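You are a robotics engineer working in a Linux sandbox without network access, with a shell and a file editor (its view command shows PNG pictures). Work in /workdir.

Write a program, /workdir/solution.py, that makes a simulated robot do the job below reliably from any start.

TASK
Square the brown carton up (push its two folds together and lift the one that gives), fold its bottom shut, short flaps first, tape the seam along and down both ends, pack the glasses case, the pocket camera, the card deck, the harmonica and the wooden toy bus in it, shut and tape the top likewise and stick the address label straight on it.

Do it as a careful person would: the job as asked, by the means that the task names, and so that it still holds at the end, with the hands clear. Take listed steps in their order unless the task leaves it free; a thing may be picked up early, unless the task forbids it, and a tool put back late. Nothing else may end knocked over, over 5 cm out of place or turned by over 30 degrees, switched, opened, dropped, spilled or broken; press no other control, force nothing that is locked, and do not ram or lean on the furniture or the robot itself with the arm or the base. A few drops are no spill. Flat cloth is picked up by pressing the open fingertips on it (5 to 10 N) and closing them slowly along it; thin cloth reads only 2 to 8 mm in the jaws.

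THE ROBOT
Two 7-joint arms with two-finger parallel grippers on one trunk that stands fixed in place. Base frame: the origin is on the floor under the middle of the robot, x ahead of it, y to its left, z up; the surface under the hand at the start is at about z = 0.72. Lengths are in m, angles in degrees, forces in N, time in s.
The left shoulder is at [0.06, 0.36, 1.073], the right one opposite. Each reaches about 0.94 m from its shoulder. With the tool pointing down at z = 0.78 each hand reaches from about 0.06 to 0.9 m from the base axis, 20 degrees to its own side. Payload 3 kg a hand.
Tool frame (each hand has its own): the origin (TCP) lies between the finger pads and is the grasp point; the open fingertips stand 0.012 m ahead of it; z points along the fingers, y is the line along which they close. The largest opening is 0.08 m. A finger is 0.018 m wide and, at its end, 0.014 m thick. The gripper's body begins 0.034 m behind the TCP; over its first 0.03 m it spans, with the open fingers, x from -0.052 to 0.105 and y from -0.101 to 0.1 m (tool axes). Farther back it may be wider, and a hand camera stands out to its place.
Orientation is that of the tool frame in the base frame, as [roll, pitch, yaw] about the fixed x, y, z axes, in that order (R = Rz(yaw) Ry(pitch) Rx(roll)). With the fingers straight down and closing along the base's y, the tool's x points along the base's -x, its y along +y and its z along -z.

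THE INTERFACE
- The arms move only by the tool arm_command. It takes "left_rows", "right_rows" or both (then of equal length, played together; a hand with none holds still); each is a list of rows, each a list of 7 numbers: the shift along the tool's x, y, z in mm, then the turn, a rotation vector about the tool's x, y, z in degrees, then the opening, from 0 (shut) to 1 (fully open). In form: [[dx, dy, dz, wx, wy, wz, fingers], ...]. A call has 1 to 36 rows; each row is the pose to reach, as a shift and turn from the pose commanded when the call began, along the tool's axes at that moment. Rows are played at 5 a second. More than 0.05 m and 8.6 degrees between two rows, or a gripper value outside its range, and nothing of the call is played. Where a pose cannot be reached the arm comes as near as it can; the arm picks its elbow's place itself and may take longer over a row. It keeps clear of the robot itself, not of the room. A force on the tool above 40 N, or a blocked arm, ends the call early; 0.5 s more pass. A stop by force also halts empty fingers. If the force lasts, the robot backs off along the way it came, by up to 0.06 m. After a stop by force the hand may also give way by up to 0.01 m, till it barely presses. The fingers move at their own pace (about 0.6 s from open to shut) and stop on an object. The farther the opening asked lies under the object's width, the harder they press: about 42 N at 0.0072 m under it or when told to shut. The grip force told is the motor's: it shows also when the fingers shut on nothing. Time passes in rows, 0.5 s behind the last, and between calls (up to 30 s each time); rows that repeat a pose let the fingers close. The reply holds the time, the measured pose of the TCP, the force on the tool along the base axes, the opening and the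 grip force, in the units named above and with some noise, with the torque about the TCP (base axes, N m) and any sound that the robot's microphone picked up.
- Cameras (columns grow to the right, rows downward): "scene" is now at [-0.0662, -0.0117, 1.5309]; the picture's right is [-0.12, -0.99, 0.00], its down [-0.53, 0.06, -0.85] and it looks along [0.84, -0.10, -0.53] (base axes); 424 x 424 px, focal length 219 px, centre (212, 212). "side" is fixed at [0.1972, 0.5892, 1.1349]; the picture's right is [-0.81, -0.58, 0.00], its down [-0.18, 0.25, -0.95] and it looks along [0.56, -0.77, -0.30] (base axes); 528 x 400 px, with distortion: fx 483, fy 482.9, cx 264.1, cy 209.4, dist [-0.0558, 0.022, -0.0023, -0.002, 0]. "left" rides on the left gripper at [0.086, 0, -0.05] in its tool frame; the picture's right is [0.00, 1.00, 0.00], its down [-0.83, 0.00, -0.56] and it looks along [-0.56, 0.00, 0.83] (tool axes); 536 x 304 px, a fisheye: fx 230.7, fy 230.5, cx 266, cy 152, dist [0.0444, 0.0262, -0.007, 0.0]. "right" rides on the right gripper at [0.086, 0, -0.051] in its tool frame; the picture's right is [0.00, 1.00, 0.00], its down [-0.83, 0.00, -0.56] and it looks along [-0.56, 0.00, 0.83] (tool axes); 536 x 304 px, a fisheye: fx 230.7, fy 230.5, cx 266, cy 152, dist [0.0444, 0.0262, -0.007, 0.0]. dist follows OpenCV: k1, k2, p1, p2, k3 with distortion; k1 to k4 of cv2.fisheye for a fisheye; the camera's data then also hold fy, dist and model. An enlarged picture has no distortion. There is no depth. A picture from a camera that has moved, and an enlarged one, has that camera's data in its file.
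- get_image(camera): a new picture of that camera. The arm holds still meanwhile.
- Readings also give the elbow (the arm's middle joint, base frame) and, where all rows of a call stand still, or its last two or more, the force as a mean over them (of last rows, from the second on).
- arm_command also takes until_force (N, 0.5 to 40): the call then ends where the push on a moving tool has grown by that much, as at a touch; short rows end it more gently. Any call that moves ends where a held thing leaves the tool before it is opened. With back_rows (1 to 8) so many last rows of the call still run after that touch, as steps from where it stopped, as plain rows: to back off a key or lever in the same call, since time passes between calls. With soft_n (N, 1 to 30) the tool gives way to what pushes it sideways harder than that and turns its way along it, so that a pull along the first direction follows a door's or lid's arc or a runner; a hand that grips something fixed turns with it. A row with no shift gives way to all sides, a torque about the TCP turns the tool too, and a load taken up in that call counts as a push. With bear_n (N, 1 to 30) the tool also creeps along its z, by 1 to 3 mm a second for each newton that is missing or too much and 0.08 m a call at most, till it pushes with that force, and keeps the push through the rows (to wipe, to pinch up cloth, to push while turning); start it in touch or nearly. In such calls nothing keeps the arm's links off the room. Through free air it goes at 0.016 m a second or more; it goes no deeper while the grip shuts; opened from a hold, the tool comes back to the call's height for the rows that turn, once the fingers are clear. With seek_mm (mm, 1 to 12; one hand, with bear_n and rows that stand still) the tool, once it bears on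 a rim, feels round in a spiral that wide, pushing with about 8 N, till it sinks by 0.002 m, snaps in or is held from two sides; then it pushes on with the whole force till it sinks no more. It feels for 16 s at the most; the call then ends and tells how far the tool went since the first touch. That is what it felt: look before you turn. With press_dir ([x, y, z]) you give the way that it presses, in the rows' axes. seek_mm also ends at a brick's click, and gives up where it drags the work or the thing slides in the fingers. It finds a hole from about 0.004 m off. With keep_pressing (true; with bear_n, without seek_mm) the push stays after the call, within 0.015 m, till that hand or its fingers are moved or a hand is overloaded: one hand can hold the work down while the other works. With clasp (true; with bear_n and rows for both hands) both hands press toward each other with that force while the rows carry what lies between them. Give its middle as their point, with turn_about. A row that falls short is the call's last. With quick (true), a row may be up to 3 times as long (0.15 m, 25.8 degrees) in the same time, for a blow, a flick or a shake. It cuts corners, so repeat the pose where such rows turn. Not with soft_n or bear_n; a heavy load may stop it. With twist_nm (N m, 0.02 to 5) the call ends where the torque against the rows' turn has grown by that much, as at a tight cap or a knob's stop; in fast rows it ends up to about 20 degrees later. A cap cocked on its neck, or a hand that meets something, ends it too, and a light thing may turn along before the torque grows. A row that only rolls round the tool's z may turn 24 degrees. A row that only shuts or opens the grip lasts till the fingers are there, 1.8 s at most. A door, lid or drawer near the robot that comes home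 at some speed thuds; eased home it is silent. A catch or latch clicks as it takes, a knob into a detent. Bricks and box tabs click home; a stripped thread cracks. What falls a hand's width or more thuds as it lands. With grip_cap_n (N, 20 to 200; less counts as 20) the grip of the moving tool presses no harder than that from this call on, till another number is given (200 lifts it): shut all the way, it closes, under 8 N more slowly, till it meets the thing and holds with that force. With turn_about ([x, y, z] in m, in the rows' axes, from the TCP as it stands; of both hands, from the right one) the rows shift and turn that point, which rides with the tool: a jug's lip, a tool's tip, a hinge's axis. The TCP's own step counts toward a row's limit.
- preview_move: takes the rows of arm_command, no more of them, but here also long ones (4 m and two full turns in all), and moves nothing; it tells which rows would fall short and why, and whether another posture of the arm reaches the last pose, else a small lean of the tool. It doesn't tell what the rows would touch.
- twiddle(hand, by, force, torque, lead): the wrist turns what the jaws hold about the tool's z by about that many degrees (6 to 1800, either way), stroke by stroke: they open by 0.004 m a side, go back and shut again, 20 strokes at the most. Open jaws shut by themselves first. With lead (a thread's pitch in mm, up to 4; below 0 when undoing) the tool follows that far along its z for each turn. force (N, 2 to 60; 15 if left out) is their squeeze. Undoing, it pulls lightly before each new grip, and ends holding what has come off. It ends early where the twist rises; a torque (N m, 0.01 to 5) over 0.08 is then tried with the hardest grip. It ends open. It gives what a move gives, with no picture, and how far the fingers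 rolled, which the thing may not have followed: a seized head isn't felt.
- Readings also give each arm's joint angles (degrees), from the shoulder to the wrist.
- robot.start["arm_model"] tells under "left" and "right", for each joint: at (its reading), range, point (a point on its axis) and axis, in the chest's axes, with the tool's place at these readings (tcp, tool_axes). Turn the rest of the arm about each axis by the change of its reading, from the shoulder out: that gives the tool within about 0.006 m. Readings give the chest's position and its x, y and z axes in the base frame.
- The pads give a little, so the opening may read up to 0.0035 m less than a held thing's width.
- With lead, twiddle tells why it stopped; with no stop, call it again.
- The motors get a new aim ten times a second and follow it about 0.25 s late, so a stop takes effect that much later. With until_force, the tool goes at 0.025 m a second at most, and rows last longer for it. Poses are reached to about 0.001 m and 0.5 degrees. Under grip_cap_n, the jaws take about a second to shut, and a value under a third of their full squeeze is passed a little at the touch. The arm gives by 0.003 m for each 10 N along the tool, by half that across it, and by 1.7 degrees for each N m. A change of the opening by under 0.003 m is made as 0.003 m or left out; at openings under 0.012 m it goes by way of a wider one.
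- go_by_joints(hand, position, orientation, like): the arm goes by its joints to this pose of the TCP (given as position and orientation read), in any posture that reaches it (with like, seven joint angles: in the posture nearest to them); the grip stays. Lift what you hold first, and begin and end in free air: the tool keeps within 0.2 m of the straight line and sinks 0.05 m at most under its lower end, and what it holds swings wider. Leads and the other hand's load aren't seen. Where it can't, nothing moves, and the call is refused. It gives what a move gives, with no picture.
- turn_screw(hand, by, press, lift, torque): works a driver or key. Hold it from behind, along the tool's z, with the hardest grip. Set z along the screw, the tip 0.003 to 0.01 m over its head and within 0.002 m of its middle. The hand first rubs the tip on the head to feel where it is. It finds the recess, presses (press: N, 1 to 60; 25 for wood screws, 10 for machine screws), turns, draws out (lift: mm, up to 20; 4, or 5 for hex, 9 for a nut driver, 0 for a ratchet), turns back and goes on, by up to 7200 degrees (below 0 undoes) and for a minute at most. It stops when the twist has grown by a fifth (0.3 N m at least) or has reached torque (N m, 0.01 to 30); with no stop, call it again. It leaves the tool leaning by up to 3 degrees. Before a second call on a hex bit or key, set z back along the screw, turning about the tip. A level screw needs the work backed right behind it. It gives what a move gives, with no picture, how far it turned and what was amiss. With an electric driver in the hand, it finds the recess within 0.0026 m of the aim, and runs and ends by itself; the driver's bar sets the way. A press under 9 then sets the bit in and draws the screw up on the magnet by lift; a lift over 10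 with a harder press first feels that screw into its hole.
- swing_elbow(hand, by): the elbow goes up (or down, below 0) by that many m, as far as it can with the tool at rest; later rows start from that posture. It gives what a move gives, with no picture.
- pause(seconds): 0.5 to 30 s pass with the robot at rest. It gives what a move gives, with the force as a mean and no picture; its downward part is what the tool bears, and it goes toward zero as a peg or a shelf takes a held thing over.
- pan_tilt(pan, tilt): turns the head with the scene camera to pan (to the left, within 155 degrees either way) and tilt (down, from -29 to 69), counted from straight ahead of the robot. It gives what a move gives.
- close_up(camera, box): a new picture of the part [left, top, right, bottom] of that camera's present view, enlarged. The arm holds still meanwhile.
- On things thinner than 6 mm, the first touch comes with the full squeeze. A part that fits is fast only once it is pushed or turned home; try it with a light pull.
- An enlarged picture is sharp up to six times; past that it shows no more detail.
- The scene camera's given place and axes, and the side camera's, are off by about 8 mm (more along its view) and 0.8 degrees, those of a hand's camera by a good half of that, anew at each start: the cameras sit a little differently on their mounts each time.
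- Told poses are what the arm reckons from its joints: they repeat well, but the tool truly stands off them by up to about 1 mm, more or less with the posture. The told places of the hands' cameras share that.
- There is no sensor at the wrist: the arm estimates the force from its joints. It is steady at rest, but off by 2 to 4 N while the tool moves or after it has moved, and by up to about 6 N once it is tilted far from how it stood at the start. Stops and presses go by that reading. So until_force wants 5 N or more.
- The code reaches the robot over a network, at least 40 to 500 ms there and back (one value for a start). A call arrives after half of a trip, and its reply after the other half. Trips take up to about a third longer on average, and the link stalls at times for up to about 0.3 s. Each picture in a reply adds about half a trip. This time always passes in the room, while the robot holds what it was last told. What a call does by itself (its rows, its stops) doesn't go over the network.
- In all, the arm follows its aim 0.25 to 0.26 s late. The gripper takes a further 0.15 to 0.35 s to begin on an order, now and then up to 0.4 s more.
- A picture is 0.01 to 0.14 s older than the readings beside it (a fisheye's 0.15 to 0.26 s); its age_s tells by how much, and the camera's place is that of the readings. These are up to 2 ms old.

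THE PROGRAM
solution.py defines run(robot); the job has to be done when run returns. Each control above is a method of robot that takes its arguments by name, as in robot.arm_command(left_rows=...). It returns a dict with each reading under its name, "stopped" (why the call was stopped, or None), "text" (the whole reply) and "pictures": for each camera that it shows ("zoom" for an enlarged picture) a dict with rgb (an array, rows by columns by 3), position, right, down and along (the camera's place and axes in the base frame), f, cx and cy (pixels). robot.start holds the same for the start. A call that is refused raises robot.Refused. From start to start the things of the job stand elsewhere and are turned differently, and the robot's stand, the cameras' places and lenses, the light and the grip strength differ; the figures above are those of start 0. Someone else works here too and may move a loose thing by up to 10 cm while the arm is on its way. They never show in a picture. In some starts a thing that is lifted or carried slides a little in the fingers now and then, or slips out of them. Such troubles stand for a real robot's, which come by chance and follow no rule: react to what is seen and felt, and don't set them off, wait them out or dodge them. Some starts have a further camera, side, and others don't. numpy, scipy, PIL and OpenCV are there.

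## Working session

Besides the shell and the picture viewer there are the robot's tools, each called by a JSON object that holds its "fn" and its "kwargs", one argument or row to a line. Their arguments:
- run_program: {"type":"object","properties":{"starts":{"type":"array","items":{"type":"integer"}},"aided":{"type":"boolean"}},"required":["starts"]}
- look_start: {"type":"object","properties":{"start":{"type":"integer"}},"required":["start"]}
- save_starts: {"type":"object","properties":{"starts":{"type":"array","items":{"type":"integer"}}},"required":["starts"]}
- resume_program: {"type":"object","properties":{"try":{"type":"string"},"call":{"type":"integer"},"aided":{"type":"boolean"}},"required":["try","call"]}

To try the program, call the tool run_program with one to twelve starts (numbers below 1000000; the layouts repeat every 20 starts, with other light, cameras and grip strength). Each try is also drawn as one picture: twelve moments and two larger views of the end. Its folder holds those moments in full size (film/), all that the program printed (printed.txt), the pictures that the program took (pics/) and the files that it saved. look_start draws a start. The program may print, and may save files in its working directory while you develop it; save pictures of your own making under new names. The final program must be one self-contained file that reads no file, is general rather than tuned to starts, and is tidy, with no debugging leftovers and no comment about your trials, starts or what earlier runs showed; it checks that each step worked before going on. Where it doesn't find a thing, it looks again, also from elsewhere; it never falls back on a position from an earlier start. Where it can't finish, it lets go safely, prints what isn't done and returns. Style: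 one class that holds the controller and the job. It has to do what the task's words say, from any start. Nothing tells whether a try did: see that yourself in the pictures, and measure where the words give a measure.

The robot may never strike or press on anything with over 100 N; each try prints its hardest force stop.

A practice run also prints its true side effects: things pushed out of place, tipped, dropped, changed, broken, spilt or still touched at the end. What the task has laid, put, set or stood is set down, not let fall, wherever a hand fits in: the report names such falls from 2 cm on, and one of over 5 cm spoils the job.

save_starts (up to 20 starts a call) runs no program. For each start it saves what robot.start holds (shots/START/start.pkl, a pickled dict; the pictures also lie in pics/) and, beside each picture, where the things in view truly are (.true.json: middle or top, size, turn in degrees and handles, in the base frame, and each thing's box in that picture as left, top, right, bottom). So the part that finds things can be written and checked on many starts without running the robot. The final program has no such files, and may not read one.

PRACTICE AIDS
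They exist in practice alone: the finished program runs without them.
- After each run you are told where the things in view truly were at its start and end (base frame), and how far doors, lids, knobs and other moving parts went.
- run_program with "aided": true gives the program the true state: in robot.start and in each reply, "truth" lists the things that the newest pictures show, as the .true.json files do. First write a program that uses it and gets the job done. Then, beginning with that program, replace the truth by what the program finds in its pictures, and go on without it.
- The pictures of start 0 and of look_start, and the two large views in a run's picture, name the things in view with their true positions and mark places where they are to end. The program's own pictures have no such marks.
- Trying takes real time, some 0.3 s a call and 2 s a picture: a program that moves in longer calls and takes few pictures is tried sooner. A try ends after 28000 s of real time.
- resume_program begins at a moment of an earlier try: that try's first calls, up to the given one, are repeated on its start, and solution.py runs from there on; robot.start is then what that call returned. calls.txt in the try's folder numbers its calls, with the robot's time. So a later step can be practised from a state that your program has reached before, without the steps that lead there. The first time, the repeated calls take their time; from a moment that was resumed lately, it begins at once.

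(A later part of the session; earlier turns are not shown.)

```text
truly, at the start (base frame, m): brown carton middle [0.719, -0.141, 0.731], turned -92.0 degrees; glasses case middle [0.893, 0.082, 0.746], turned -92.0 degrees; brown carton inside top [0.675, -0.14, 0.812], turned -92.0 degrees; pocket camera middle [0.796, 0.161, 0.743], turned -92.0 degrees; card deck middle [0.791, 0.04, 0.738], turned -92.0 degrees; harmonica middle [0.683, 0.09, 0.739], turned -92.0 degrees; wooden toy bus middle [0.695, -0.496, 0.746], turned -92.0 degrees; address label middle [0.825, -0.511, 0.804], turned -92.0 degrees; brown carton back bottom flap middle [0.622, -0.298, 0.74], turned to 0.0 degrees (shut 90.0, open 0.0); brown carton back wall middle [0.713, -0.301, 0.74], turned to 178.0 degrees (shut 90.0, open 0.0); brown carton front bottom flap middle [0.628, -0.138, 0.731], turned to 0.0 degrees (shut 90.0, open 0.0); brown carton left bottom flap middle [0.633, -0.108, 0.737], turned to 0.0 degrees (shut 90.0, open 0.0); green work board middle [0.745, -0.243, 0.724], turned -92.0 degrees; brown carton left wall middle [0.72, -0.111, 0.737], turned to 2.0 degrees (shut 90.0, open 0.0); brown carton back top flap middle [0.804, -0.305, 0.74], turned to 0.0 degrees (shut 90.0, open 0.0); brown carton front top flap middle [0.81, -0.145, 0.731], turned to 0.0 degrees (shut 90.0, open 0.0)
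truly, at the end (base frame, m): brown carton middle [0.658, -0.267, 0.781], turned 157.0 degrees; glasses case middle [0.69, -0.189, 0.749], turned 67.0 degrees; brown carton inside top [0.689, -0.191, 0.737], turned 157.0 degrees; pocket camera middle [0.615, -0.156, 0.75], turned 67.0 degrees; card deck middle [0.765, -0.219, 0.746], turned 68.0 degrees; harmonica middle [0.688, -0.19, 0.81], turned 68.0 degrees; wooden toy bus middle [0.689, -0.189, 0.783], turned -113.0 degrees; address label middle [0.67, -0.241, 0.834], turned -32.0 degrees; brown carton front top flap middle [0.673, -0.229, 0.832], turned to 90.2 degrees (shut 90.0, open 0.0); brown carton back top flap middle [0.703, -0.153, 0.832], turned to 90.3 degrees (shut 90.0, open 0.0); brown carton right top flap middle [0.623, -0.163, 0.828], turned to 90.0 degrees (shut 90.0, open 0.0); brown carton left top flap middle [0.754, -0.219, 0.828], turned to 90.0 degrees (shut 90.0, open 0.0); brown carton back wall middle [0.719, -0.115, 0.781], turned to 90.8 degrees (shut 90.0, open 0.0); brown carton right wall middle [0.585, -0.148, 0.781], turned to 89.2 degrees (shut 90.0, open 0.0); brown carton left wall middle [0.792, -0.234, 0.781], turned to 89.2 degrees (shut 90.0, open 0.0); brown carton front bottom flap middle [0.673, -0.229, 0.731], turned to 90.0 degrees (shut 90.0, open 0.0)
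truly, parts that move: brown carton back bottom flap turns from 90 (shut) to 0 (open) degrees: 0 at the start, 0 to 90.3 on the way, 90 at the end; brown carton back wall turns from 90 (shut) to 0 (open) degrees: 178 at the start, 45.5 to 178 on the way, 90.8 at the end; brown carton front bottom flap turns from 90 (shut) to 0 (open) degrees: 0 at the start, -2.6 to 90.3 on the way, 90 at the end; brown carton left bottom flap turns from 90 (shut) to 0 (open) degrees: 0 at the start, 0 to 144.3 on the way, 89.7 at the end; brown carton left wall turns from 90 (shut) to 0 (open) degrees: 2 at the start, 2 to 99.6 on the way, 89.2 at the end; brown carton back top flap turns from 90 (shut) to 0 (open) degrees: 0 at the start, -69.4 to 90.3 on the way, 90.3 at the end; brown carton front top flap turns from 90 (shut) to 0 (open) degrees: 0 at the start, -70.8 to 90.3 on the way, 90.2 at the end; top bedroom chest drawer slides from 0 (shut) to 313 (open) mm: 0 at the start, 0 to 0 on the way, 0 at the end
Trying again: the label is not in the fingers
Trying again: the label is not in sight
Trying again: the label is not in sight
Trying again: the label is not in sight
Gave up (the label is not in sight). Not done: stick the label on; take the hands away.

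start 104: the program ran to its end; ended at 1150 s after 573 calls; force stops 0; side effects: none; picture: runs/091_start104/film.png
truly, at the start (base frame, m): brown carton middle [0.714, -0.11, 0.731], turned -91.0 degrees; glasses case middle [0.884, 0.117, 0.746], turned -91.0 degrees; brown carton inside top [0.67, -0.11, 0.812], turned -91.0 degrees; pocket camera middle [0.785, 0.193, 0.743], turned -91.0 degrees; card deck middle [0.783, 0.072, 0.738], turned -91.0 degrees; harmonica middle [0.674, 0.12, 0.739], turned -91.0 degrees; wooden toy bus middle [0.698, -0.465, 0.746], turned -91.0 degrees; address label middle [0.828, -0.478, 0.804], turned -91.0 degrees; brown carton back bottom flap middle [0.62, -0.269, 0.74], turned to 0.0 degrees (shut 90.0, open 0.0); brown carton front bottom flap middle [0.623, -0.109, 0.731], turned to 0.0 degrees (shut 90.0, open 0.0); brown carton back wall middle [0.711, -0.27, 0.74], turned to 178.0 degrees (shut 90.0, open 0.0); brown carton left bottom flap middle [0.628, -0.079, 0.737], turned to 0.0 degrees (shut 90.0, open 0.0); green work board middle [0.743, -0.211, 0.724], turned -91.0 degrees; brown carton left wall middle [0.715, -0.08, 0.737], turned to 2.0 degrees (shut 90.0, open 0.0); brown carton back top flap middle [0.803, -0.272, 0.74], turned to 0.0 degrees (shut 90.0, open 0.0); brown carton front top flap middle [0.806, -0.112, 0.731], turned to 0.0 degrees (shut 90.0, open 0.0)
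truly, at the end (base frame, m): brown carton middle [0.657, -0.264, 0.781], turned 156.0 degrees; glasses case middle [0.692, -0.188, 0.749], turned 66.0 degrees; brown carton inside top [0.69, -0.189, 0.737], turned 156.0 degrees; pocket camera middle [0.619, -0.151, 0.75], turned 64.0 degrees; card deck middle [0.767, -0.221, 0.746], turned 65.0 degrees; harmonica middle [0.692, -0.187, 0.81], turned 66.0 degrees; wooden toy bus middle [0.69, -0.189, 0.783], turned 66.0 degrees; address label middle [0.677, -0.14, 0.834], turned -115.0 degrees; red tape gun middle [0.732, -0.606, 0.758], turned -2.0 degrees; top bedroom chest drawer middle [0.15, -0.771, 1.037], slid to 0.0 (shut 0.0, open 0.313)
truly, parts that move: brown carton back bottom flap turns from 90 (shut) to 0 (open) degrees: 0 at the start, 0 to 90.3 on the way, 90 at the end; brown carton front bottom flap turns from 90 (shut) to 0 (open) degrees: 0 at the start, -2.6 to 90.3 on the way, 90 at the end; brown carton back wall turns from 90 (shut) to 0 (open) degrees: 178 at the start, 45.5 to 178 on the way, 89.1 at the end; brown carton left bottom flap turns from 90 (shut) to 0 (open) degrees: 0 at the start, 0 to 145.4 on the way, 89.7 at the end; brown carton left wall turns from 90 (shut) to 0 (open) degrees: 2 at the start, 2 to 100.1 on the way, 90.9 at the end; brown carton back top flap turns from 90 (shut) to 0 (open) degrees: 0 at the start, -70.3 to 90.3 on the way, 90.2 at the end; brown carton front top flap turns from 90 (shut) to 0 (open) degrees: 0 at the start, -70 to 90.3 on the way, 90.1 at the end; top bedroom chest drawer slides from 0 (shut) to 313 (open) mm: 0 at the start, 0 to 0 on the way, 0 at the end
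Trying again: stopped in row 5 (left hand): the held thing left the tool; the commanded pose is now the measured one
The label lies 0.5 degrees off the carton's length.
The carton is packed, taped and labelled.

start 105: the program ran to its end; ended at 1514 s after 727 calls; force stops 0; side effects: none; picture: runs/091_start105/film.png
truly, at the start (base frame, m): brown carton middle [0.701, -0.136, 0.731], turned -90.0 degrees; glasses case middle [0.864, 0.096, 0.746], turned -90.0 degrees; brown carton inside top [0.657, -0.136, 0.812], turned -90.0 degrees; pocket camera middle [0.764, 0.17, 0.743], turned -90.0 degrees; card deck middle [0.765, 0.049, 0.738], turned -90.0 degrees; harmonica middle [0.654, 0.094, 0.739], turned -90.0 degrees; wooden toy bus middle [0.694, -0.491, 0.746], turned -90.0 degrees; address label middle [0.824, -0.5, 0.804], turned -90.0 degrees; brown carton back bottom flap middle [0.611, -0.296, 0.74], turned to 0.0 degrees (shut 90.0, open 0.0); brown carton back wall middle [0.702, -0.296, 0.74], turned to 178.0 degrees (shut 90.0, open 0.0); brown carton front bottom flap middle [0.61, -0.136, 0.731], turned to 0.0 degrees (shut 90.0, open 0.0); green work board middle [0.732, -0.236, 0.724], turned -90.0 degrees; brown carton left bottom flap middle [0.613, -0.106, 0.737], turned to 0.0 degrees (shut 90.0, open 0.0); brown carton left wall middle [0.701, -0.106, 0.737], turned to 2.0 degrees (shut 90.0, open 0.0); brown carton back top flap middle [0.794, -0.295, 0.74], turned to 0.0 degrees (shut 90.0, open 0.0); brown carton left top flap middle [0.788, -0.105, 0.737], turned to 0.0 degrees (shut 90.0, open 0.0)
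truly, at the end (base frame, m): brown carton middle [0.657, -0.267, 0.781], turned 159.0 degrees; glasses case middle [0.69, -0.192, 0.749], turned 69.0 degrees; brown carton inside top [0.687, -0.191, 0.737], turned 159.0 degrees; pocket camera middle [0.616, -0.157, 0.75], turned -114.0 degrees; card deck middle [0.765, -0.22, 0.746], turned 67.0 degrees; harmonica middle [0.689, -0.192, 0.81], turned 69.0 degrees; address label middle [0.672, -0.239, 0.834], turned -33.0 degrees; brown carton front top flap middle [0.672, -0.229, 0.832], turned to 90.2 degrees (shut 90.0, open 0.0); brown carton back top flap middle [0.706, -0.154, 0.832], turned to 90.3 degrees (shut 90.0, open 0.0); brown carton right top flap middle [0.622, -0.167, 0.828], turned to 90.0 degrees (shut 90.0, open 0.0); brown carton left top flap middle [0.756, -0.216, 0.828], turned to 90.0 degrees (shut 90.0, open 0.0); brown carton back wall middle [0.721, -0.116, 0.781], turned to 88.4 degrees (shut 90.0, open 0.0); brown carton right wall middle [0.585, -0.151, 0.781], turned to 91.6 degrees (shut 90.0, open 0.0); brown carton left wall middle [0.793, -0.232, 0.781], turned to 91.6 degrees (shut 90.0, open 0.0); brown carton front bottom flap middle [0.672, -0.229, 0.731], turned to 90.0 degrees (shut 90.0, open 0.0); brown carton back bottom flap middle [0.706, -0.154, 0.731], turned to 90.0 degrees (shut 90.0, open 0.0)
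truly, parts that move: brown carton back bottom flap turns from 90 (shut) to 0 (open) degrees: 0 at the start, 0 to 90.3 on the way, 90 at the end; brown carton back wall turns from 90 (shut) to 0 (open) degrees: 178 at the start, 45.7 to 178 on the way, 88.4 at the end; brown carton front bottom flap turns from 90 (shut) to 0 (open) degrees: 0 at the start, -2.6 to 90.3 on the way, 90 at the end; brown carton left bottom flap turns from 90 (shut) to 0 (open) degrees: 0 at the start, 0 to 143.8 on the way, 89.7 at the end; brown carton left wall turns from 90 (shut) to 0 (open) degrees: 2 at the start, 2 to 100.2 on the way, 91.6 at the end; brown carton back top flap turns from 90 (shut) to 0 (open) degrees: 0 at the start, -70.5 to 90.3 on the way, 90.3 at the end; brown carton left top flap turns from 90 (shut) to 0 (open) degrees: 0 at the start, 0 to 144.7 on the way, 90 at the end; top bedroom chest drawer slides from 0 (shut) to 313 (open) mm: 0 at the start, 0 to 0 on the way, 0 at the end
Trying again: stopped in row 5 (left hand): the held thing left the tool; the commanded pose is now the measured one
Trying again: stopped in row 11 (right hand): the held thing left the tool; the commanded pose is now the measured one
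Trying again: the label is not in the fingers
Trying again: the label is not in sight
Trying again: the label is not in sight
Trying again: the label is not in sight
Gave up (the label is not in sight). Not done: stick the label on; take the hands away.

start 106: the program ran to its end; ended at 1391 s after 591 calls; force stops 0; side effects: none; picture: runs/091_start106/film.png
truly, at the start (base frame, m): brown carton middle [0.699, -0.107, 0.731], turned -90.0 degrees; glasses case middle [0.864, 0.123, 0.746], turned -90.0 degrees; brown carton inside top [0.655, -0.107, 0.812], turned -90.0 degrees; pocket camera middle [0.764, 0.198, 0.743], turned -90.0 degrees; card deck middle [0.764, 0.077, 0.738], turned -90.0 degrees; harmonica middle [0.654, 0.123, 0.739], turned -90.0 degrees; wooden toy bus middle [0.69, -0.462, 0.746], turned -90.0 degrees; address label middle [0.82, -0.472, 0.804], turned -90.0 degrees; brown carton left bottom flap middle [0.612, -0.077, 0.737], turned to 0.0 degrees (shut 90.0, open 0.0); brown carton back bottom flap middle [0.608, -0.267, 0.74], turned to 0.0 degrees (shut 90.0, open 0.0); brown carton front bottom flap middle [0.608, -0.107, 0.731], turned to 0.0 degrees (shut 90.0, open 0.0); brown carton left wall middle [0.699, -0.077, 0.737], turned to 2.0 degrees (shut 90.0, open 0.0); brown carton back wall middle [0.7, -0.267, 0.74], turned to 178.0 degrees (shut 90.0, open 0.0); brown carton left top flap middle [0.787, -0.077, 0.737], turned to 0.0 degrees (shut 90.0, open 0.0); brown carton front top flap middle [0.791, -0.107, 0.731], turned to 0.0 degrees (shut 90.0, open 0.0); green work board middle [0.729, -0.207, 0.724], turned -90.0 degrees
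truly, at the end (base frame, m): brown carton middle [0.657, -0.265, 0.781], turned 157.0 degrees; glasses case middle [0.692, -0.19, 0.749], turned 67.0 degrees; brown carton inside top [0.689, -0.19, 0.737], turned 157.0 degrees; pocket camera middle [0.619, -0.153, 0.75], turned -116.0 degrees; card deck middle [0.766, -0.222, 0.746], turned 66.0 degrees; harmonica middle [0.689, -0.191, 0.81], turned 66.0 degrees; wooden toy bus middle [0.69, -0.191, 0.783], turned 67.0 degrees; address label middle [0.675, -0.141, 0.834], turned -113.0 degrees; red tape gun middle [0.728, -0.602, 0.758], turned -1.0 degrees; top bedroom chest drawer middle [0.15, -0.771, 1.037], slid to 0.0 (shut 0.0, open 0.313)
truly, parts that move: brown carton left bottom flap turns from 90 (shut) to 0 (open) degrees: 0 at the start, 0 to 144.9 on the way, 89.7 at the end; brown carton back bottom flap turns from 90 (shut) to 0 (open) degrees: 0 at the start, 0 to 90.3 on the way, 90 at the end; brown carton front bottom flap turns from 90 (shut) to 0 (open) degrees: 0 at the start, -2.7 to 90.3 on the way, 90 at the end; brown carton left wall turns from 90 (shut) to 0 (open) degrees: 2 at the start, 2 to 99.8 on the way, 91.4 at the end; brown carton back wall turns from 90 (shut) to 0 (open) degrees: 178 at the start, 45.7 to 178 on the way, 88.6 at the end; brown carton left top flap turns from 90 (shut) to 0 (open) degrees: 0 at the start, 0 to 145.6 on the way, 89.9 at the end; brown carton front top flap turns from 90 (shut) to 0 (open) degrees: 0 at the start, -70.4 to 90.3 on the way, 90.1 at the end; top bedroom chest drawer slides from 0 (shut) to 313 (open) mm: 0 at the start, 0 to 0 on the way, 0 at the end
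The label lies 0.4 degrees off the carton's length.
The carton is packed, taped and labelled.

start 107: the program ran to its end; ended at 1290 s after 664 calls; force stops 0; side effects: none; picture: runs/091_start107/film.png
truly, at the start (base frame, m): brown carton middle [0.705, -0.11, 0.731], turned -90.0 degrees; glasses case middle [0.87, 0.12, 0.746], turned -90.0 degrees; brown carton inside top [0.66, -0.11, 0.812], turned -90.0 degrees; pocket camera middle [0.77, 0.195, 0.743], turned -90.0 degrees; card deck middle [0.77, 0.074, 0.738], turned -90.0 degrees; harmonica middle [0.66, 0.12, 0.739], turned -90.0 degrees; wooden toy bus middle [0.695, -0.465, 0.746], turned -90.0 degrees; address label middle [0.825, -0.475, 0.804], turned -90.0 degrees; brown carton right bottom flap middle [0.617, -0.3, 0.734], turned to -0.0 degrees (shut 90.0, open 0.0); brown carton back bottom flap middle [0.614, -0.27, 0.74], turned to 0.0 degrees (shut 90.0, open 0.0); brown carton back wall middle [0.705, -0.27, 0.74], turned to 178.0 degrees (shut 90.0, open 0.0); green work board middle [0.735, -0.21, 0.724], turned -90.0 degrees; brown carton back top flap middle [0.796, -0.27, 0.74], turned to 0.0 degrees (shut 90.0, open 0.0); brown carton front bottom flap middle [0.614, -0.11, 0.731], turned to 0.0 degrees (shut 90.0, open 0.0); red tape gun middle [0.728, -0.605, 0.758], turned 0.0 degrees; brown carton left bottom flap middle [0.618, -0.08, 0.737], turned to 0.0 degrees (shut 90.0, open 0.0)
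truly, at the end (base frame, m): brown carton middle [0.659, -0.267, 0.781], turned 159.0 degrees; glasses case middle [0.688, -0.191, 0.749], turned 68.0 degrees; brown carton inside top [0.689, -0.191, 0.737], turned 159.0 degrees; pocket camera middle [0.613, -0.155, 0.75], turned 69.0 degrees; card deck middle [0.764, -0.217, 0.746], turned 69.0 degrees; harmonica middle [0.687, -0.19, 0.81], turned 69.0 degrees; wooden toy bus middle [0.684, -0.189, 0.783], turned 69.0 degrees; address label middle [0.628, -0.37, 0.994], turned -104.0 degrees; brown carton front top flap middle [0.674, -0.229, 0.832], turned to 90.2 degrees (shut 90.0, open 0.0); brown carton back top flap middle [0.701, -0.152, 0.832], turned to 90.3 degrees (shut 90.0, open 0.0); brown carton right top flap middle [0.621, -0.164, 0.828], turned to 90.0 degrees (shut 90.0, open 0.0); brown carton left top flap middle [0.754, -0.217, 0.828], turned to 90.0 degrees (shut 90.0, open 0.0); brown carton back wall middle [0.716, -0.114, 0.781], turned to 91.0 degrees (shut 90.0, open 0.0); brown carton right wall middle [0.583, -0.15, 0.781], turned to 89.0 degrees (shut 90.0, open 0.0); brown carton left wall middle [0.792, -0.231, 0.781], turned to 89.0 degrees (shut 90.0, open 0.0); brown carton front bottom flap middle [0.674, -0.229, 0.731], turned to 90.0 degrees (shut 90.0, open 0.0)
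truly, parts that move: brown carton right bottom flap turns from 90 (shut) to 0 (open) degrees: -0 at the start, -0 to 144.7 on the way, 89.7 at the end; brown carton back bottom flap turns from 90 (shut) to 0 (open) degrees: 0 at the start, 0 to 90.3 on the way, 90 at the end; brown carton back wall turns from 90 (shut) to 0 (open) degrees: 178 at the start, 45.5 to 178 on the way, 91 at the end; brown carton back top flap turns from 90 (shut) to 0 (open) degrees: 0 at the start, -69.7 to 90.3 on the way, 90.3 at the end; brown carton front bottom flap turns from 90 (shut) to 0 (open) degrees: 0 at the start, -2.6 to 90.3 on the way, 90 at the end; brown carton left bottom flap turns from 90 (shut) to 0 (open) degrees: 0 at the start, 0 to 145.8 on the way, 89.7 at the end; top bedroom chest drawer slides from 0 (shut) to 313 (open) mm: 0 at the start, 0 to 0 on the way, 0 at the end; brown carton left wall turns from 90 (shut) to 0 (open) degrees: 2 at the start, 2 to 98.8 on the way, 89 at the end
Trying again: the label is not in the fingers
Trying again: the label is not in sight
Trying again: the label is not in sight
Trying again: the label is not in sight
Gave up (the label is not in sight). Not done: stick the label on; take the hands away.

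start 108: the program ran to its end; ended at 1170 s after 568 calls; force stops 0; side effects: none; picture: runs/091_start108/film.png
truly, at the start (base frame, m): brown carton middle [0.705, -0.11, 0.731], turned -90.0 degrees; glasses case middle [0.87, 0.12, 0.746], turned -90.0 degrees; brown carton inside top [0.66, -0.11, 0.812], turned -90.0 degrees; pocket camera middle [0.77, 0.195, 0.743], turned -90.0 degrees; card deck middle [0.77, 0.074, 0.738], turned -90.0 degrees; harmonica middle [0.66, 0.12, 0.739], turned -90.0 degrees; wooden toy bus middle [0.695, -0.465, 0.746], turned -90.0 degrees; address label middle [0.825, -0.475, 0.804], turned -90.0 degrees; brown carton back bottom flap middle [0.614, -0.27, 0.74], turned to 0.0 degrees (shut 90.0, open 0.0); brown carton right bottom flap middle [0.617, -0.3, 0.734], turned to -0.0 degrees (shut 90.0, open 0.0); brown carton left bottom flap middle [0.618, -0.08, 0.737], turned to 0.0 degrees (shut 90.0, open 0.0); brown carton front bottom flap middle [0.614, -0.11, 0.731], turned to 0.0 degrees (shut 90.0, open 0.0); brown carton back wall middle [0.705, -0.27, 0.74], turned to 178.0 degrees (shut 90.0, open 0.0); brown carton left wall middle [0.705, -0.08, 0.737], turned to 2.0 degrees (shut 90.0, open 0.0); green work board middle [0.735, -0.21, 0.724], turned -90.0 degrees; brown carton left top flap middle [0.792, -0.08, 0.737], turned to 0.0 degrees (shut 90.0, open 0.0)
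truly, at the end (base frame, m): brown carton middle [0.658, -0.264, 0.781], turned 157.0 degrees; glasses case middle [0.693, -0.189, 0.749], turned 67.0 degrees; brown carton inside top [0.689, -0.189, 0.737], turned 157.0 degrees; pocket camera middle [0.62, -0.151, 0.75], turned -116.0 degrees; card deck middle [0.767, -0.221, 0.746], turned 65.0 degrees; harmonica middle [0.689, -0.189, 0.81], turned 67.0 degrees; wooden toy bus middle [0.691, -0.188, 0.783], turned 68.0 degrees; address label middle [0.676, -0.14, 0.834], turned -113.0 degrees; red tape gun middle [0.732, -0.606, 0.758], turned -2.0 degrees; top bedroom chest drawer middle [0.15, -0.771, 1.037], slid to 0.0 (shut 0.0, open 0.313)
truly, parts that move: brown carton back bottom flap turns from 90 (shut) to 0 (open) degrees: 0 at the start, 0 to 90.3 on the way, 90 at the end; brown carton right bottom flap turns from 90 (shut) to 0 (open) degrees: -0 at the start, -0 to 144.5 on the way, 89.7 at the end; brown carton left bottom flap turns from 90 (shut) to 0 (open) degrees: 0 at the start, 0 to 144.3 on the way, 89.7 at the end; brown carton front bottom flap turns from 90 (shut) to 0 (open) degrees: 0 at the start, -2.6 to 90.3 on the way, 90 at the end; brown carton back wall turns from 90 (shut) to 0 (open) degrees: 178 at the start, 45.7 to 178 on the way, 88.2 at the end; brown carton left wall turns from 90 (shut) to 0 (open) degrees: 2 at the start, 2 to 134.3 on the way, 91.8 at the end; brown carton left top flap turns from 90 (shut) to 0 (open) degrees: 0 at the start, 0 to 144.9 on the way, 89.9 at the end; top bedroom chest drawer slides from 0 (shut) to 313 (open) mm: 0 at the start, 0 to 0 on the way, 0 at the end
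Trying again: stopped in row 5 (right hand): the held thing left the tool; the commanded pose is now the measured one
The label lies 0.2 degrees off the carton's length.
The carton is packed, taped and labelled.

start 109: the program ran to its end; ended at 1161 s after 554 calls; force stops 0; side effects: none; picture: runs/091_start109/film.png
truly, at the start (base frame, m): brown carton middle [0.701, -0.095, 0.731], turned -90.0 degrees; glasses case middle [0.866, 0.135, 0.746], turned -90.0 degrees; brown carton inside top [0.656, -0.095, 0.812], turned -90.0 degrees; pocket camera middle [0.766, 0.21, 0.743], turned -90.0 degrees; card deck middle [0.766, 0.089, 0.738], turned -90.0 degrees; harmonica middle [0.656, 0.135, 0.739], turned -90.0 degrees; wooden toy bus middle [0.69, -0.45, 0.746], turned -90.0 degrees; address label middle [0.82, -0.46, 0.804], turned -90.0 degrees; brown carton back bottom flap middle [0.609, -0.254, 0.74], turned to 0.0 degrees (shut 90.0, open 0.0); brown carton right bottom flap middle [0.613, -0.284, 0.734], turned to -0.0 degrees (shut 90.0, open 0.0); brown carton back wall middle [0.7, -0.255, 0.74], turned to 178.0 degrees (shut 90.0, open 0.0); brown carton front bottom flap middle [0.609, -0.094, 0.731], turned to 0.0 degrees (shut 90.0, open 0.0); brown carton left bottom flap middle [0.613, -0.064, 0.737], turned to 0.0 degrees (shut 90.0, open 0.0); green work board middle [0.731, -0.195, 0.724], turned -90.0 degrees; brown carton back top flap middle [0.792, -0.255, 0.74], turned to 0.0 degrees (shut 90.0, open 0.0); brown carton left wall middle [0.701, -0.065, 0.737], turned to 2.0 degrees (shut 90.0, open 0.0)
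truly, at the end (base frame, m): brown carton middle [0.658, -0.264, 0.781], turned 157.0 degrees; glasses case middle [0.693, -0.188, 0.749], turned 67.0 degrees; brown carton inside top [0.69, -0.189, 0.737], turned 157.0 degrees; pocket camera middle [0.621, -0.15, 0.75], turned 65.0 degrees; card deck middle [0.767, -0.22, 0.746], turned 66.0 degrees; harmonica middle [0.694, -0.187, 0.81], turned 66.0 degrees; wooden toy bus middle [0.694, -0.188, 0.783], turned 68.0 degrees; address label middle [0.677, -0.138, 0.834], turned -110.0 degrees; red tape gun middle [0.732, -0.596, 0.758], turned -8.0 degrees; top bedroom chest drawer middle [0.15, -0.771, 1.037], slid to 0.0 (shut 0.0, open 0.313)
truly, parts that move: brown carton back bottom flap turns from 90 (shut) to 0 (open) degrees: 0 at the start, 0 to 90.3 on the way, 90 at the end; brown carton right bottom flap turns from 90 (shut) to 0 (open) degrees: -0 at the start, -0 to 144.2 on the way, 89.7 at the end; brown carton back wall turns from 90 (shut) to 0 (open) degrees: 178 at the start, 46 to 178 on the way, 88.9 at the end; brown carton front bottom flap turns from 90 (shut) to 0 (open) degrees: 0 at the start, -2.6 to 90.3 on the way, 90 at the end; brown carton left bottom flap turns from 90 (shut) to 0 (open) degrees: 0 at the start, 0 to 144.6 on the way, 89.7 at the end; brown carton back top flap turns from 90 (shut) to 0 (open) degrees: 0 at the start, -70.1 to 90.3 on the way, 90.2 at the end; brown carton left wall turns from 90 (shut) to 0 (open) degrees: 2 at the start, 2 to 134 on the way, 91.1 at the end; top bedroom chest drawer slides from 0 (shut) to 313 (open) mm: 0 at the start, 0 to 0 on the way, 0 at the end
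Trying again: stopped in row 6 (left hand): the force on the tool changed by as much as was asked; the commanded pose now lies on the row's line, as far along as the tool got
The label lies 3.4 degrees off the carton's length.
The carton is packed, taped and labelled.

start 110: the program ran to its end; ended at 1293 s after 620 calls; force stops 0; side effects: none; picture: runs/091_start110/film.png
truly, at the start (base frame, m): brown carton middle [0.7, -0.103, 0.731], turned -90.0 degrees; glasses case middle [0.867, 0.126, 0.746], turned -90.0 degrees; brown carton inside top [0.655, -0.102, 0.812], turned -90.0 degrees; pocket camera middle [0.767, 0.202, 0.743], turned -90.0 degrees; card deck middle [0.766, 0.081, 0.738], turned -90.0 degrees; harmonica middle [0.657, 0.128, 0.739], turned -90.0 degrees; wooden toy bus middle [0.687, -0.458, 0.746], turned -90.0 degrees; address label middle [0.817, -0.469, 0.804], turned -90.0 degrees; brown carton back bottom flap middle [0.607, -0.262, 0.74], turned to 0.0 degrees (shut 90.0, open 0.0); brown carton right bottom flap middle [0.611, -0.292, 0.734], turned to -0.0 degrees (shut 90.0, open 0.0); brown carton left bottom flap middle [0.613, -0.072, 0.737], turned to 0.0 degrees (shut 90.0, open 0.0); brown carton left wall middle [0.7, -0.072, 0.737], turned to 2.0 degrees (shut 90.0, open 0.0); brown carton back wall middle [0.699, -0.262, 0.74], turned to 178.0 degrees (shut 90.0, open 0.0); brown carton front bottom flap middle [0.608, -0.102, 0.731], turned to 0.0 degrees (shut 90.0, open 0.0); brown carton left top flap middle [0.787, -0.073, 0.737], turned to 0.0 degrees (shut 90.0, open 0.0); green work board middle [0.729, -0.203, 0.724], turned -90.0 degrees
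truly, at the end (base frame, m): brown carton middle [0.655, -0.264, 0.781], turned 156.0 degrees; glasses case middle [0.69, -0.189, 0.749], turned 66.0 degrees; brown carton inside top [0.688, -0.189, 0.737], turned 156.0 degrees; pocket camera middle [0.613, -0.157, 0.75], turned -115.0 degrees; card deck middle [0.763, -0.222, 0.746], turned 66.0 degrees; harmonica middle [0.689, -0.19, 0.81], turned 66.0 degrees; wooden toy bus middle [0.688, -0.191, 0.783], turned 67.0 degrees; address label middle [0.671, -0.139, 0.834], turned -114.0 degrees; red tape gun middle [0.724, -0.597, 0.758], turned -1.0 degrees; top bedroom chest drawer middle [0.15, -0.771, 1.037], slid to 0.0 (shut 0.0, open 0.313)
truly, parts that move: brown carton back bottom flap turns from 90 (shut) to 0 (open) degrees: 0 at the start, 0 to 90.3 on the way, 90 at the end; brown carton right bottom flap turns from 90 (shut) to 0 (open) degrees: -0 at the start, -0 to 143.8 on the way, 89.7 at the end; brown carton left bottom flap turns from 90 (shut) to 0 (open) degrees: 0 at the start, 0 to 144.5 on the way, 89.7 at the end; brown carton left wall turns from 90 (shut) to 0 (open) degrees: 2 at the start, 2 to 101.8 on the way, 90.1 at the end; brown carton back wall turns from 90 (shut) to 0 (open) degrees: 178 at the start, 45.3 to 178 on the way, 89.9 at the end; brown carton front bottom flap turns from 90 (shut) to 0 (open) degrees: 0 at the start, -2.6 to 90.3 on the way, 90 at the end; brown carton left top flap turns from 90 (shut) to 0 (open) degrees: 0 at the start, 0 to 144.8 on the way, 89.9 at the end; brown carton back top flap turns from 90 (shut) to 0 (open) degrees: 0 at the start, -69.8 to 90.3 on the way, 90.2 at the end
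Trying again: stopped in row 5 (right hand): the held thing left the tool; the commanded pose is now the measured one
Trying again: stopped in row 5 (right hand): the held thing left the tool; the commanded pose is now the measured one
The label lies 0.3 degrees off the carton's length.
The carton is packed, taped and labelled.

start 111: the program ran to its end; ended at 1297 s after 677 calls; force stops 0; side effects: parcel label is still touched; picture: runs/091_start111/film.png
truly, at the start (base frame, m): brown carton middle [0.72, -0.096, 0.731], turned -92.0 degrees; glasses case middle [0.894, 0.127, 0.746], turned -92.0 degrees; brown carton inside top [0.675, -0.094, 0.812], turned -92.0 degrees; pocket camera middle [0.797, 0.206, 0.743], turned -92.0 degrees; card deck middle [0.792, 0.085, 0.738], turned -92.0 degrees; harmonica middle [0.684, 0.135, 0.739], turned -92.0 degrees; wooden toy bus middle [0.696, -0.451, 0.746], turned -92.0 degrees; address label middle [0.826, -0.466, 0.804], turned -92.0 degrees; top bedroom chest drawer middle [0.15, -0.771, 1.037], slid to 0.0 (shut 0.0, open 0.313); second bedroom chest drawer middle [0.15, -0.771, 0.816], slid to 0.0 (shut 0.0, open 0.313); brown carton left bottom flap middle [0.634, -0.063, 0.737], turned to 0.0 degrees (shut 90.0, open 0.0); red tape gun middle [0.724, -0.591, 0.758], turned -2.0 degrees; small soap dish middle [0.785, 0.43, 0.732], turned -90.0 degrees; brown carton front bottom flap middle [0.629, -0.093, 0.731], turned to 0.0 degrees (shut 90.0, open 0.0); brown carton left wall middle [0.721, -0.066, 0.737], turned to 2.0 degrees (shut 90.0, open 0.0)
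truly, at the end (base frame, m): brown carton middle [0.647, -0.261, 0.781], turned 161.0 degrees; glasses case middle [0.678, -0.181, 0.749], turned 70.0 degrees; brown carton inside top [0.674, -0.184, 0.737], turned 161.0 degrees; pocket camera middle [0.604, -0.154, 0.75], turned 67.0 degrees; card deck middle [0.753, -0.211, 0.746], turned 70.0 degrees; harmonica middle [0.681, -0.182, 0.81], turned 69.0 degrees; wooden toy bus middle [0.682, -0.183, 0.783], turned 70.0 degrees; address label middle [0.615, -0.346, 0.999], turned -10.0 degrees; brown carton front top flap middle [0.661, -0.223, 0.832], turned to 90.2 degrees (shut 90.0, open 0.0); brown carton back top flap middle [0.691, -0.146, 0.832], turned to 90.3 degrees (shut 90.0, open 0.0); brown carton right top flap middle [0.608, -0.162, 0.828], turned to 90.0 degrees (shut 90.0, open 0.0); brown carton left top flap middle [0.743, -0.207, 0.828], turned to 90.0 degrees (shut 90.0, open 0.0); brown carton back wall middle [0.704, -0.108, 0.781], turned to 88.8 degrees (shut 90.0, open 0.0); brown carton right wall middle [0.57, -0.147, 0.781], turned to 91.2 degrees (shut 90.0, open 0.0); brown carton left wall middle [0.781, -0.221, 0.781], turned to 91.2 degrees (shut 90.0, open 0.0); brown carton front bottom flap middle [0.661, -0.223, 0.731], turned to 90.0 degrees (shut 90.0, open 0.0)
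truly, parts that move: top bedroom chest drawer slides from 0 (shut) to 313 (open) mm: 0 at the start, 0 to 0 on the way, 0 at the end; second bedroom chest drawer slides from 0 (shut) to 313 (open) mm: 0 at the start, 0 to 0 on the way, 0 at the end; brown carton left bottom flap turns from 90 (shut) to 0 (open) degrees: 0 at the start, 0 to 143.8 on the way, 89.7 at the end; brown carton front bottom flap turns from 90 (shut) to 0 (open) degrees: 0 at the start, -2.6 to 90.3 on the way, 90 at the end; brown carton left wall turns from 90 (shut) to 0 (open) degrees: 2 at the start, 2 to 97.2 on the way, 91.2 at the end; brown carton right bottom flap turns from 90 (shut) to 0 (open) degrees: -0 at the start, -0 to 143.5 on the way, 89.7 at the end; brown carton right wall turns from 90 (shut) to 0 (open) degrees: 2 at the start, 2 to 133.1 on the way, 91.2 at the end; brown carton back bottom flap turns from 90 (shut) to 0 (open) degrees: 0 at the start, 0 to 90.3 on the way, 90 at the end
Trying again: the label is not in the fingers
Trying again: the label is not in sight
Trying again: the label is not in sight
Trying again: the label is not in sight
Gave up (the label is not in sight). Not done: stick the label on; take the hands away.
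```

```bash
cd /workdir; ls runs/091_start103; grep -n "close_up" runs/091_start103/calls.txt | tail -8 | cut -c1-150; head -3 runs/091_start103/calls.txt | cut -c1-300; ls runs/091_start103/pics/*zoom.png | tail -7; cat $(ls runs/091_start103/pics/*zoom.json | tail -5 | head -1)
```

```text
calls.txt
film
film.png
pics
printed.txt
solution.py
430:430 915.3 s close_up
482:482 1017.9 s close_up
487:487 1021.8 s close_up
506:506 1058.2 s close_up
520:520 1074.1 s close_up
573:573 1149.0 s close_up
622:622 1221.9 s close_up
671:671 1294.1 s close_up
1 1.0 s arm_command
2 3.8 s arm_command
3 4.9 s pan_tilt
runs/091_start103/pics/528_zoom.png
runs/091_start103/pics/533_zoom.png
runs/091_start103/pics/553_zoom.png
runs/091_start103/pics/567_zoom.png
runs/091_start103/pics/621_zoom.png
runs/091_start103/pics/671_zoom.png
runs/091_start103/pics/722_zoom.png
{"position": [-0.0753, -0.022, 1.5142], "right": [-0.2403, -0.9707, 0.0], "down": [-0.6506, 0.1611, -0.7422], "along": [0.7204, -0.1783, -0.6702], "f": 1346.0, "cx": 248.7, "cy": 383.2, "age_s": 0.041}
```

```bash
cd /workdir; ls; ls -d 091* tries/091* 2>/dev/null; grep -n "def " w/src/d_job.py | head -150
```

```text
pics
runs
shots
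solution.py
start0
w
8:    def __init__(self, robot):
17:    def steps(self):
36:    def run(self):
48:    def until(self, done, act, look=None, tries=3):
66:    def measured(self, hand):
70:    def gap(self, hand):
73:    def force(self, hand):
76:    def wait(self, seconds=0.5):
79:    def move(self, left=None, right=None, step=0.04, turn=8.0, **options):
93:    def play(self, paths, options):
109:    def move_together(self, pairs, **options):
113:    def move_hand(self, hand, keys, **options):
116:    def shift(self, hand, by, **options):
119:    def set_fingers(self, hand, opening, rows=4, **options):
122:    def lower(self, hand, pose, slack=0.012):
130:    def raise_elbow(self, hand):
140:    def bear_down(self, hand, pose, force):
152:    def settle(self):
161:    def raised(self, hand, height):
165:    def parked(self, hand):
168:    def park(self):
171:    def take(self, hand, name, pose, width, grip):
183:    def set_down(self, hand, name, place, pose):
193:    def back_off(self):
219:    def look(self, camera, centre=None, size=None):
238:    def survey(self):
258:    def look_around(self, hands, aside):
270:    def study(self, views):
279:    def take_stock(self, views):
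287:    def find(self, name, views, centre, reach):
293:    def search(self, name):
302:    def place_of(self, name):
307:    def approach(self, hand, name, lookout, grasp, distance):
330:    def obstacles(self, but=None):
334:    def carton_solids(self):
337:    def carton_top(self):
340:    def crease(self, height=CREASE_LONG):
344:    def viewpoint(self, hand, farther=0.0):
348:    def see_carton(self):
361:    def judge_carton(self, views):
379:    def near(self, place, distance=0.025, angle=7):
382:    def face(self, direction):
391:    def square_up(self):
395:    def push_folds(self):
405:        def fingers(angle, push, lift, slide, left_lean, right_lean):
418:        def beside():
440:    def touch_floor(self):
446:    def roll(self, direction, half, angles, place, form):
448:        def clasp(centre, direction, angle, standoff):
480:    def stand_up(self):
484:    def turn_over(self):
490:    def turn_to(self, place):
493:    def swing(self, place):
503:        def pinch(part, opening, fold=0.0, raised=0.0):
523:    def fold_short_flaps(self):
529:    def press_short_flaps(self):
533:        def fingers(inward, height):
553:    def spread_long_flaps(self):
556:    def bend_long_flaps(self):
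560:        def fingers(angle, standoff=0.0):
576:    def fold_long_flaps(self):
579:    def press_long_flaps(self):
584:        def finger(hand, offset, radius, angle, press, opening=0.0):
591:        def fingers(angle, press):
606:    def far_viewpoint(self):
610:    def see_held_carton(self):
625:    def tape_seam(self):
626:        def strip():
634:        def return_gun():
643:    def take_gun(self):
645:        def grip():
650:        def lookout(place):
658:    def gun_pose(self, along, height, tilt, strain=0.0, aside=0.0):
672:    def roll_gun(self, *keys, step=0.006):
682:    def draw_tape(self):
715:    def roll_down(self, tail):
717:        def key(height, push):
730:    def see_tape(self):
746:    def surroundings(self, name):
749:    def plan_grasp(self, hand, name, place, to_pack=False, margin=0.0):
779:    def ways_out(self, name, place, others):
792:    def plan_drag(self, hand, name, place):
817:    def aim(self, hand, name, plan):
819:        def planned():
826:        def lookout(_):
835:    def drag_clear(self, name):
848:    def bring_over(self, hand, name):
869:    def pack(self, name):
870:        def attempt():
890:    def lay_in(self, name, grasp_height):
895:        def inside(lean, height, opening, offset=0.0):
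922:    def see_inside(self, name):
935:    def stick_label(self):
936:        def attempt():
943:    def label_centre(self):
947:    def label_finger(self, offset, aside, lean):
954:    def label_pose(self, hinge, direction, angle, gap, depth=0.019):
961:    def peel_label(self):
963:        def pose(angle=0.0, gap=0.04):
968:        def lookout(place):
986:    def see_held_label(self):
1001:    def lay_label(self, seat):
1006:        def pose(angle, gap=0.0):
1029:    def see_label(self):
1043:def run(robot):
```

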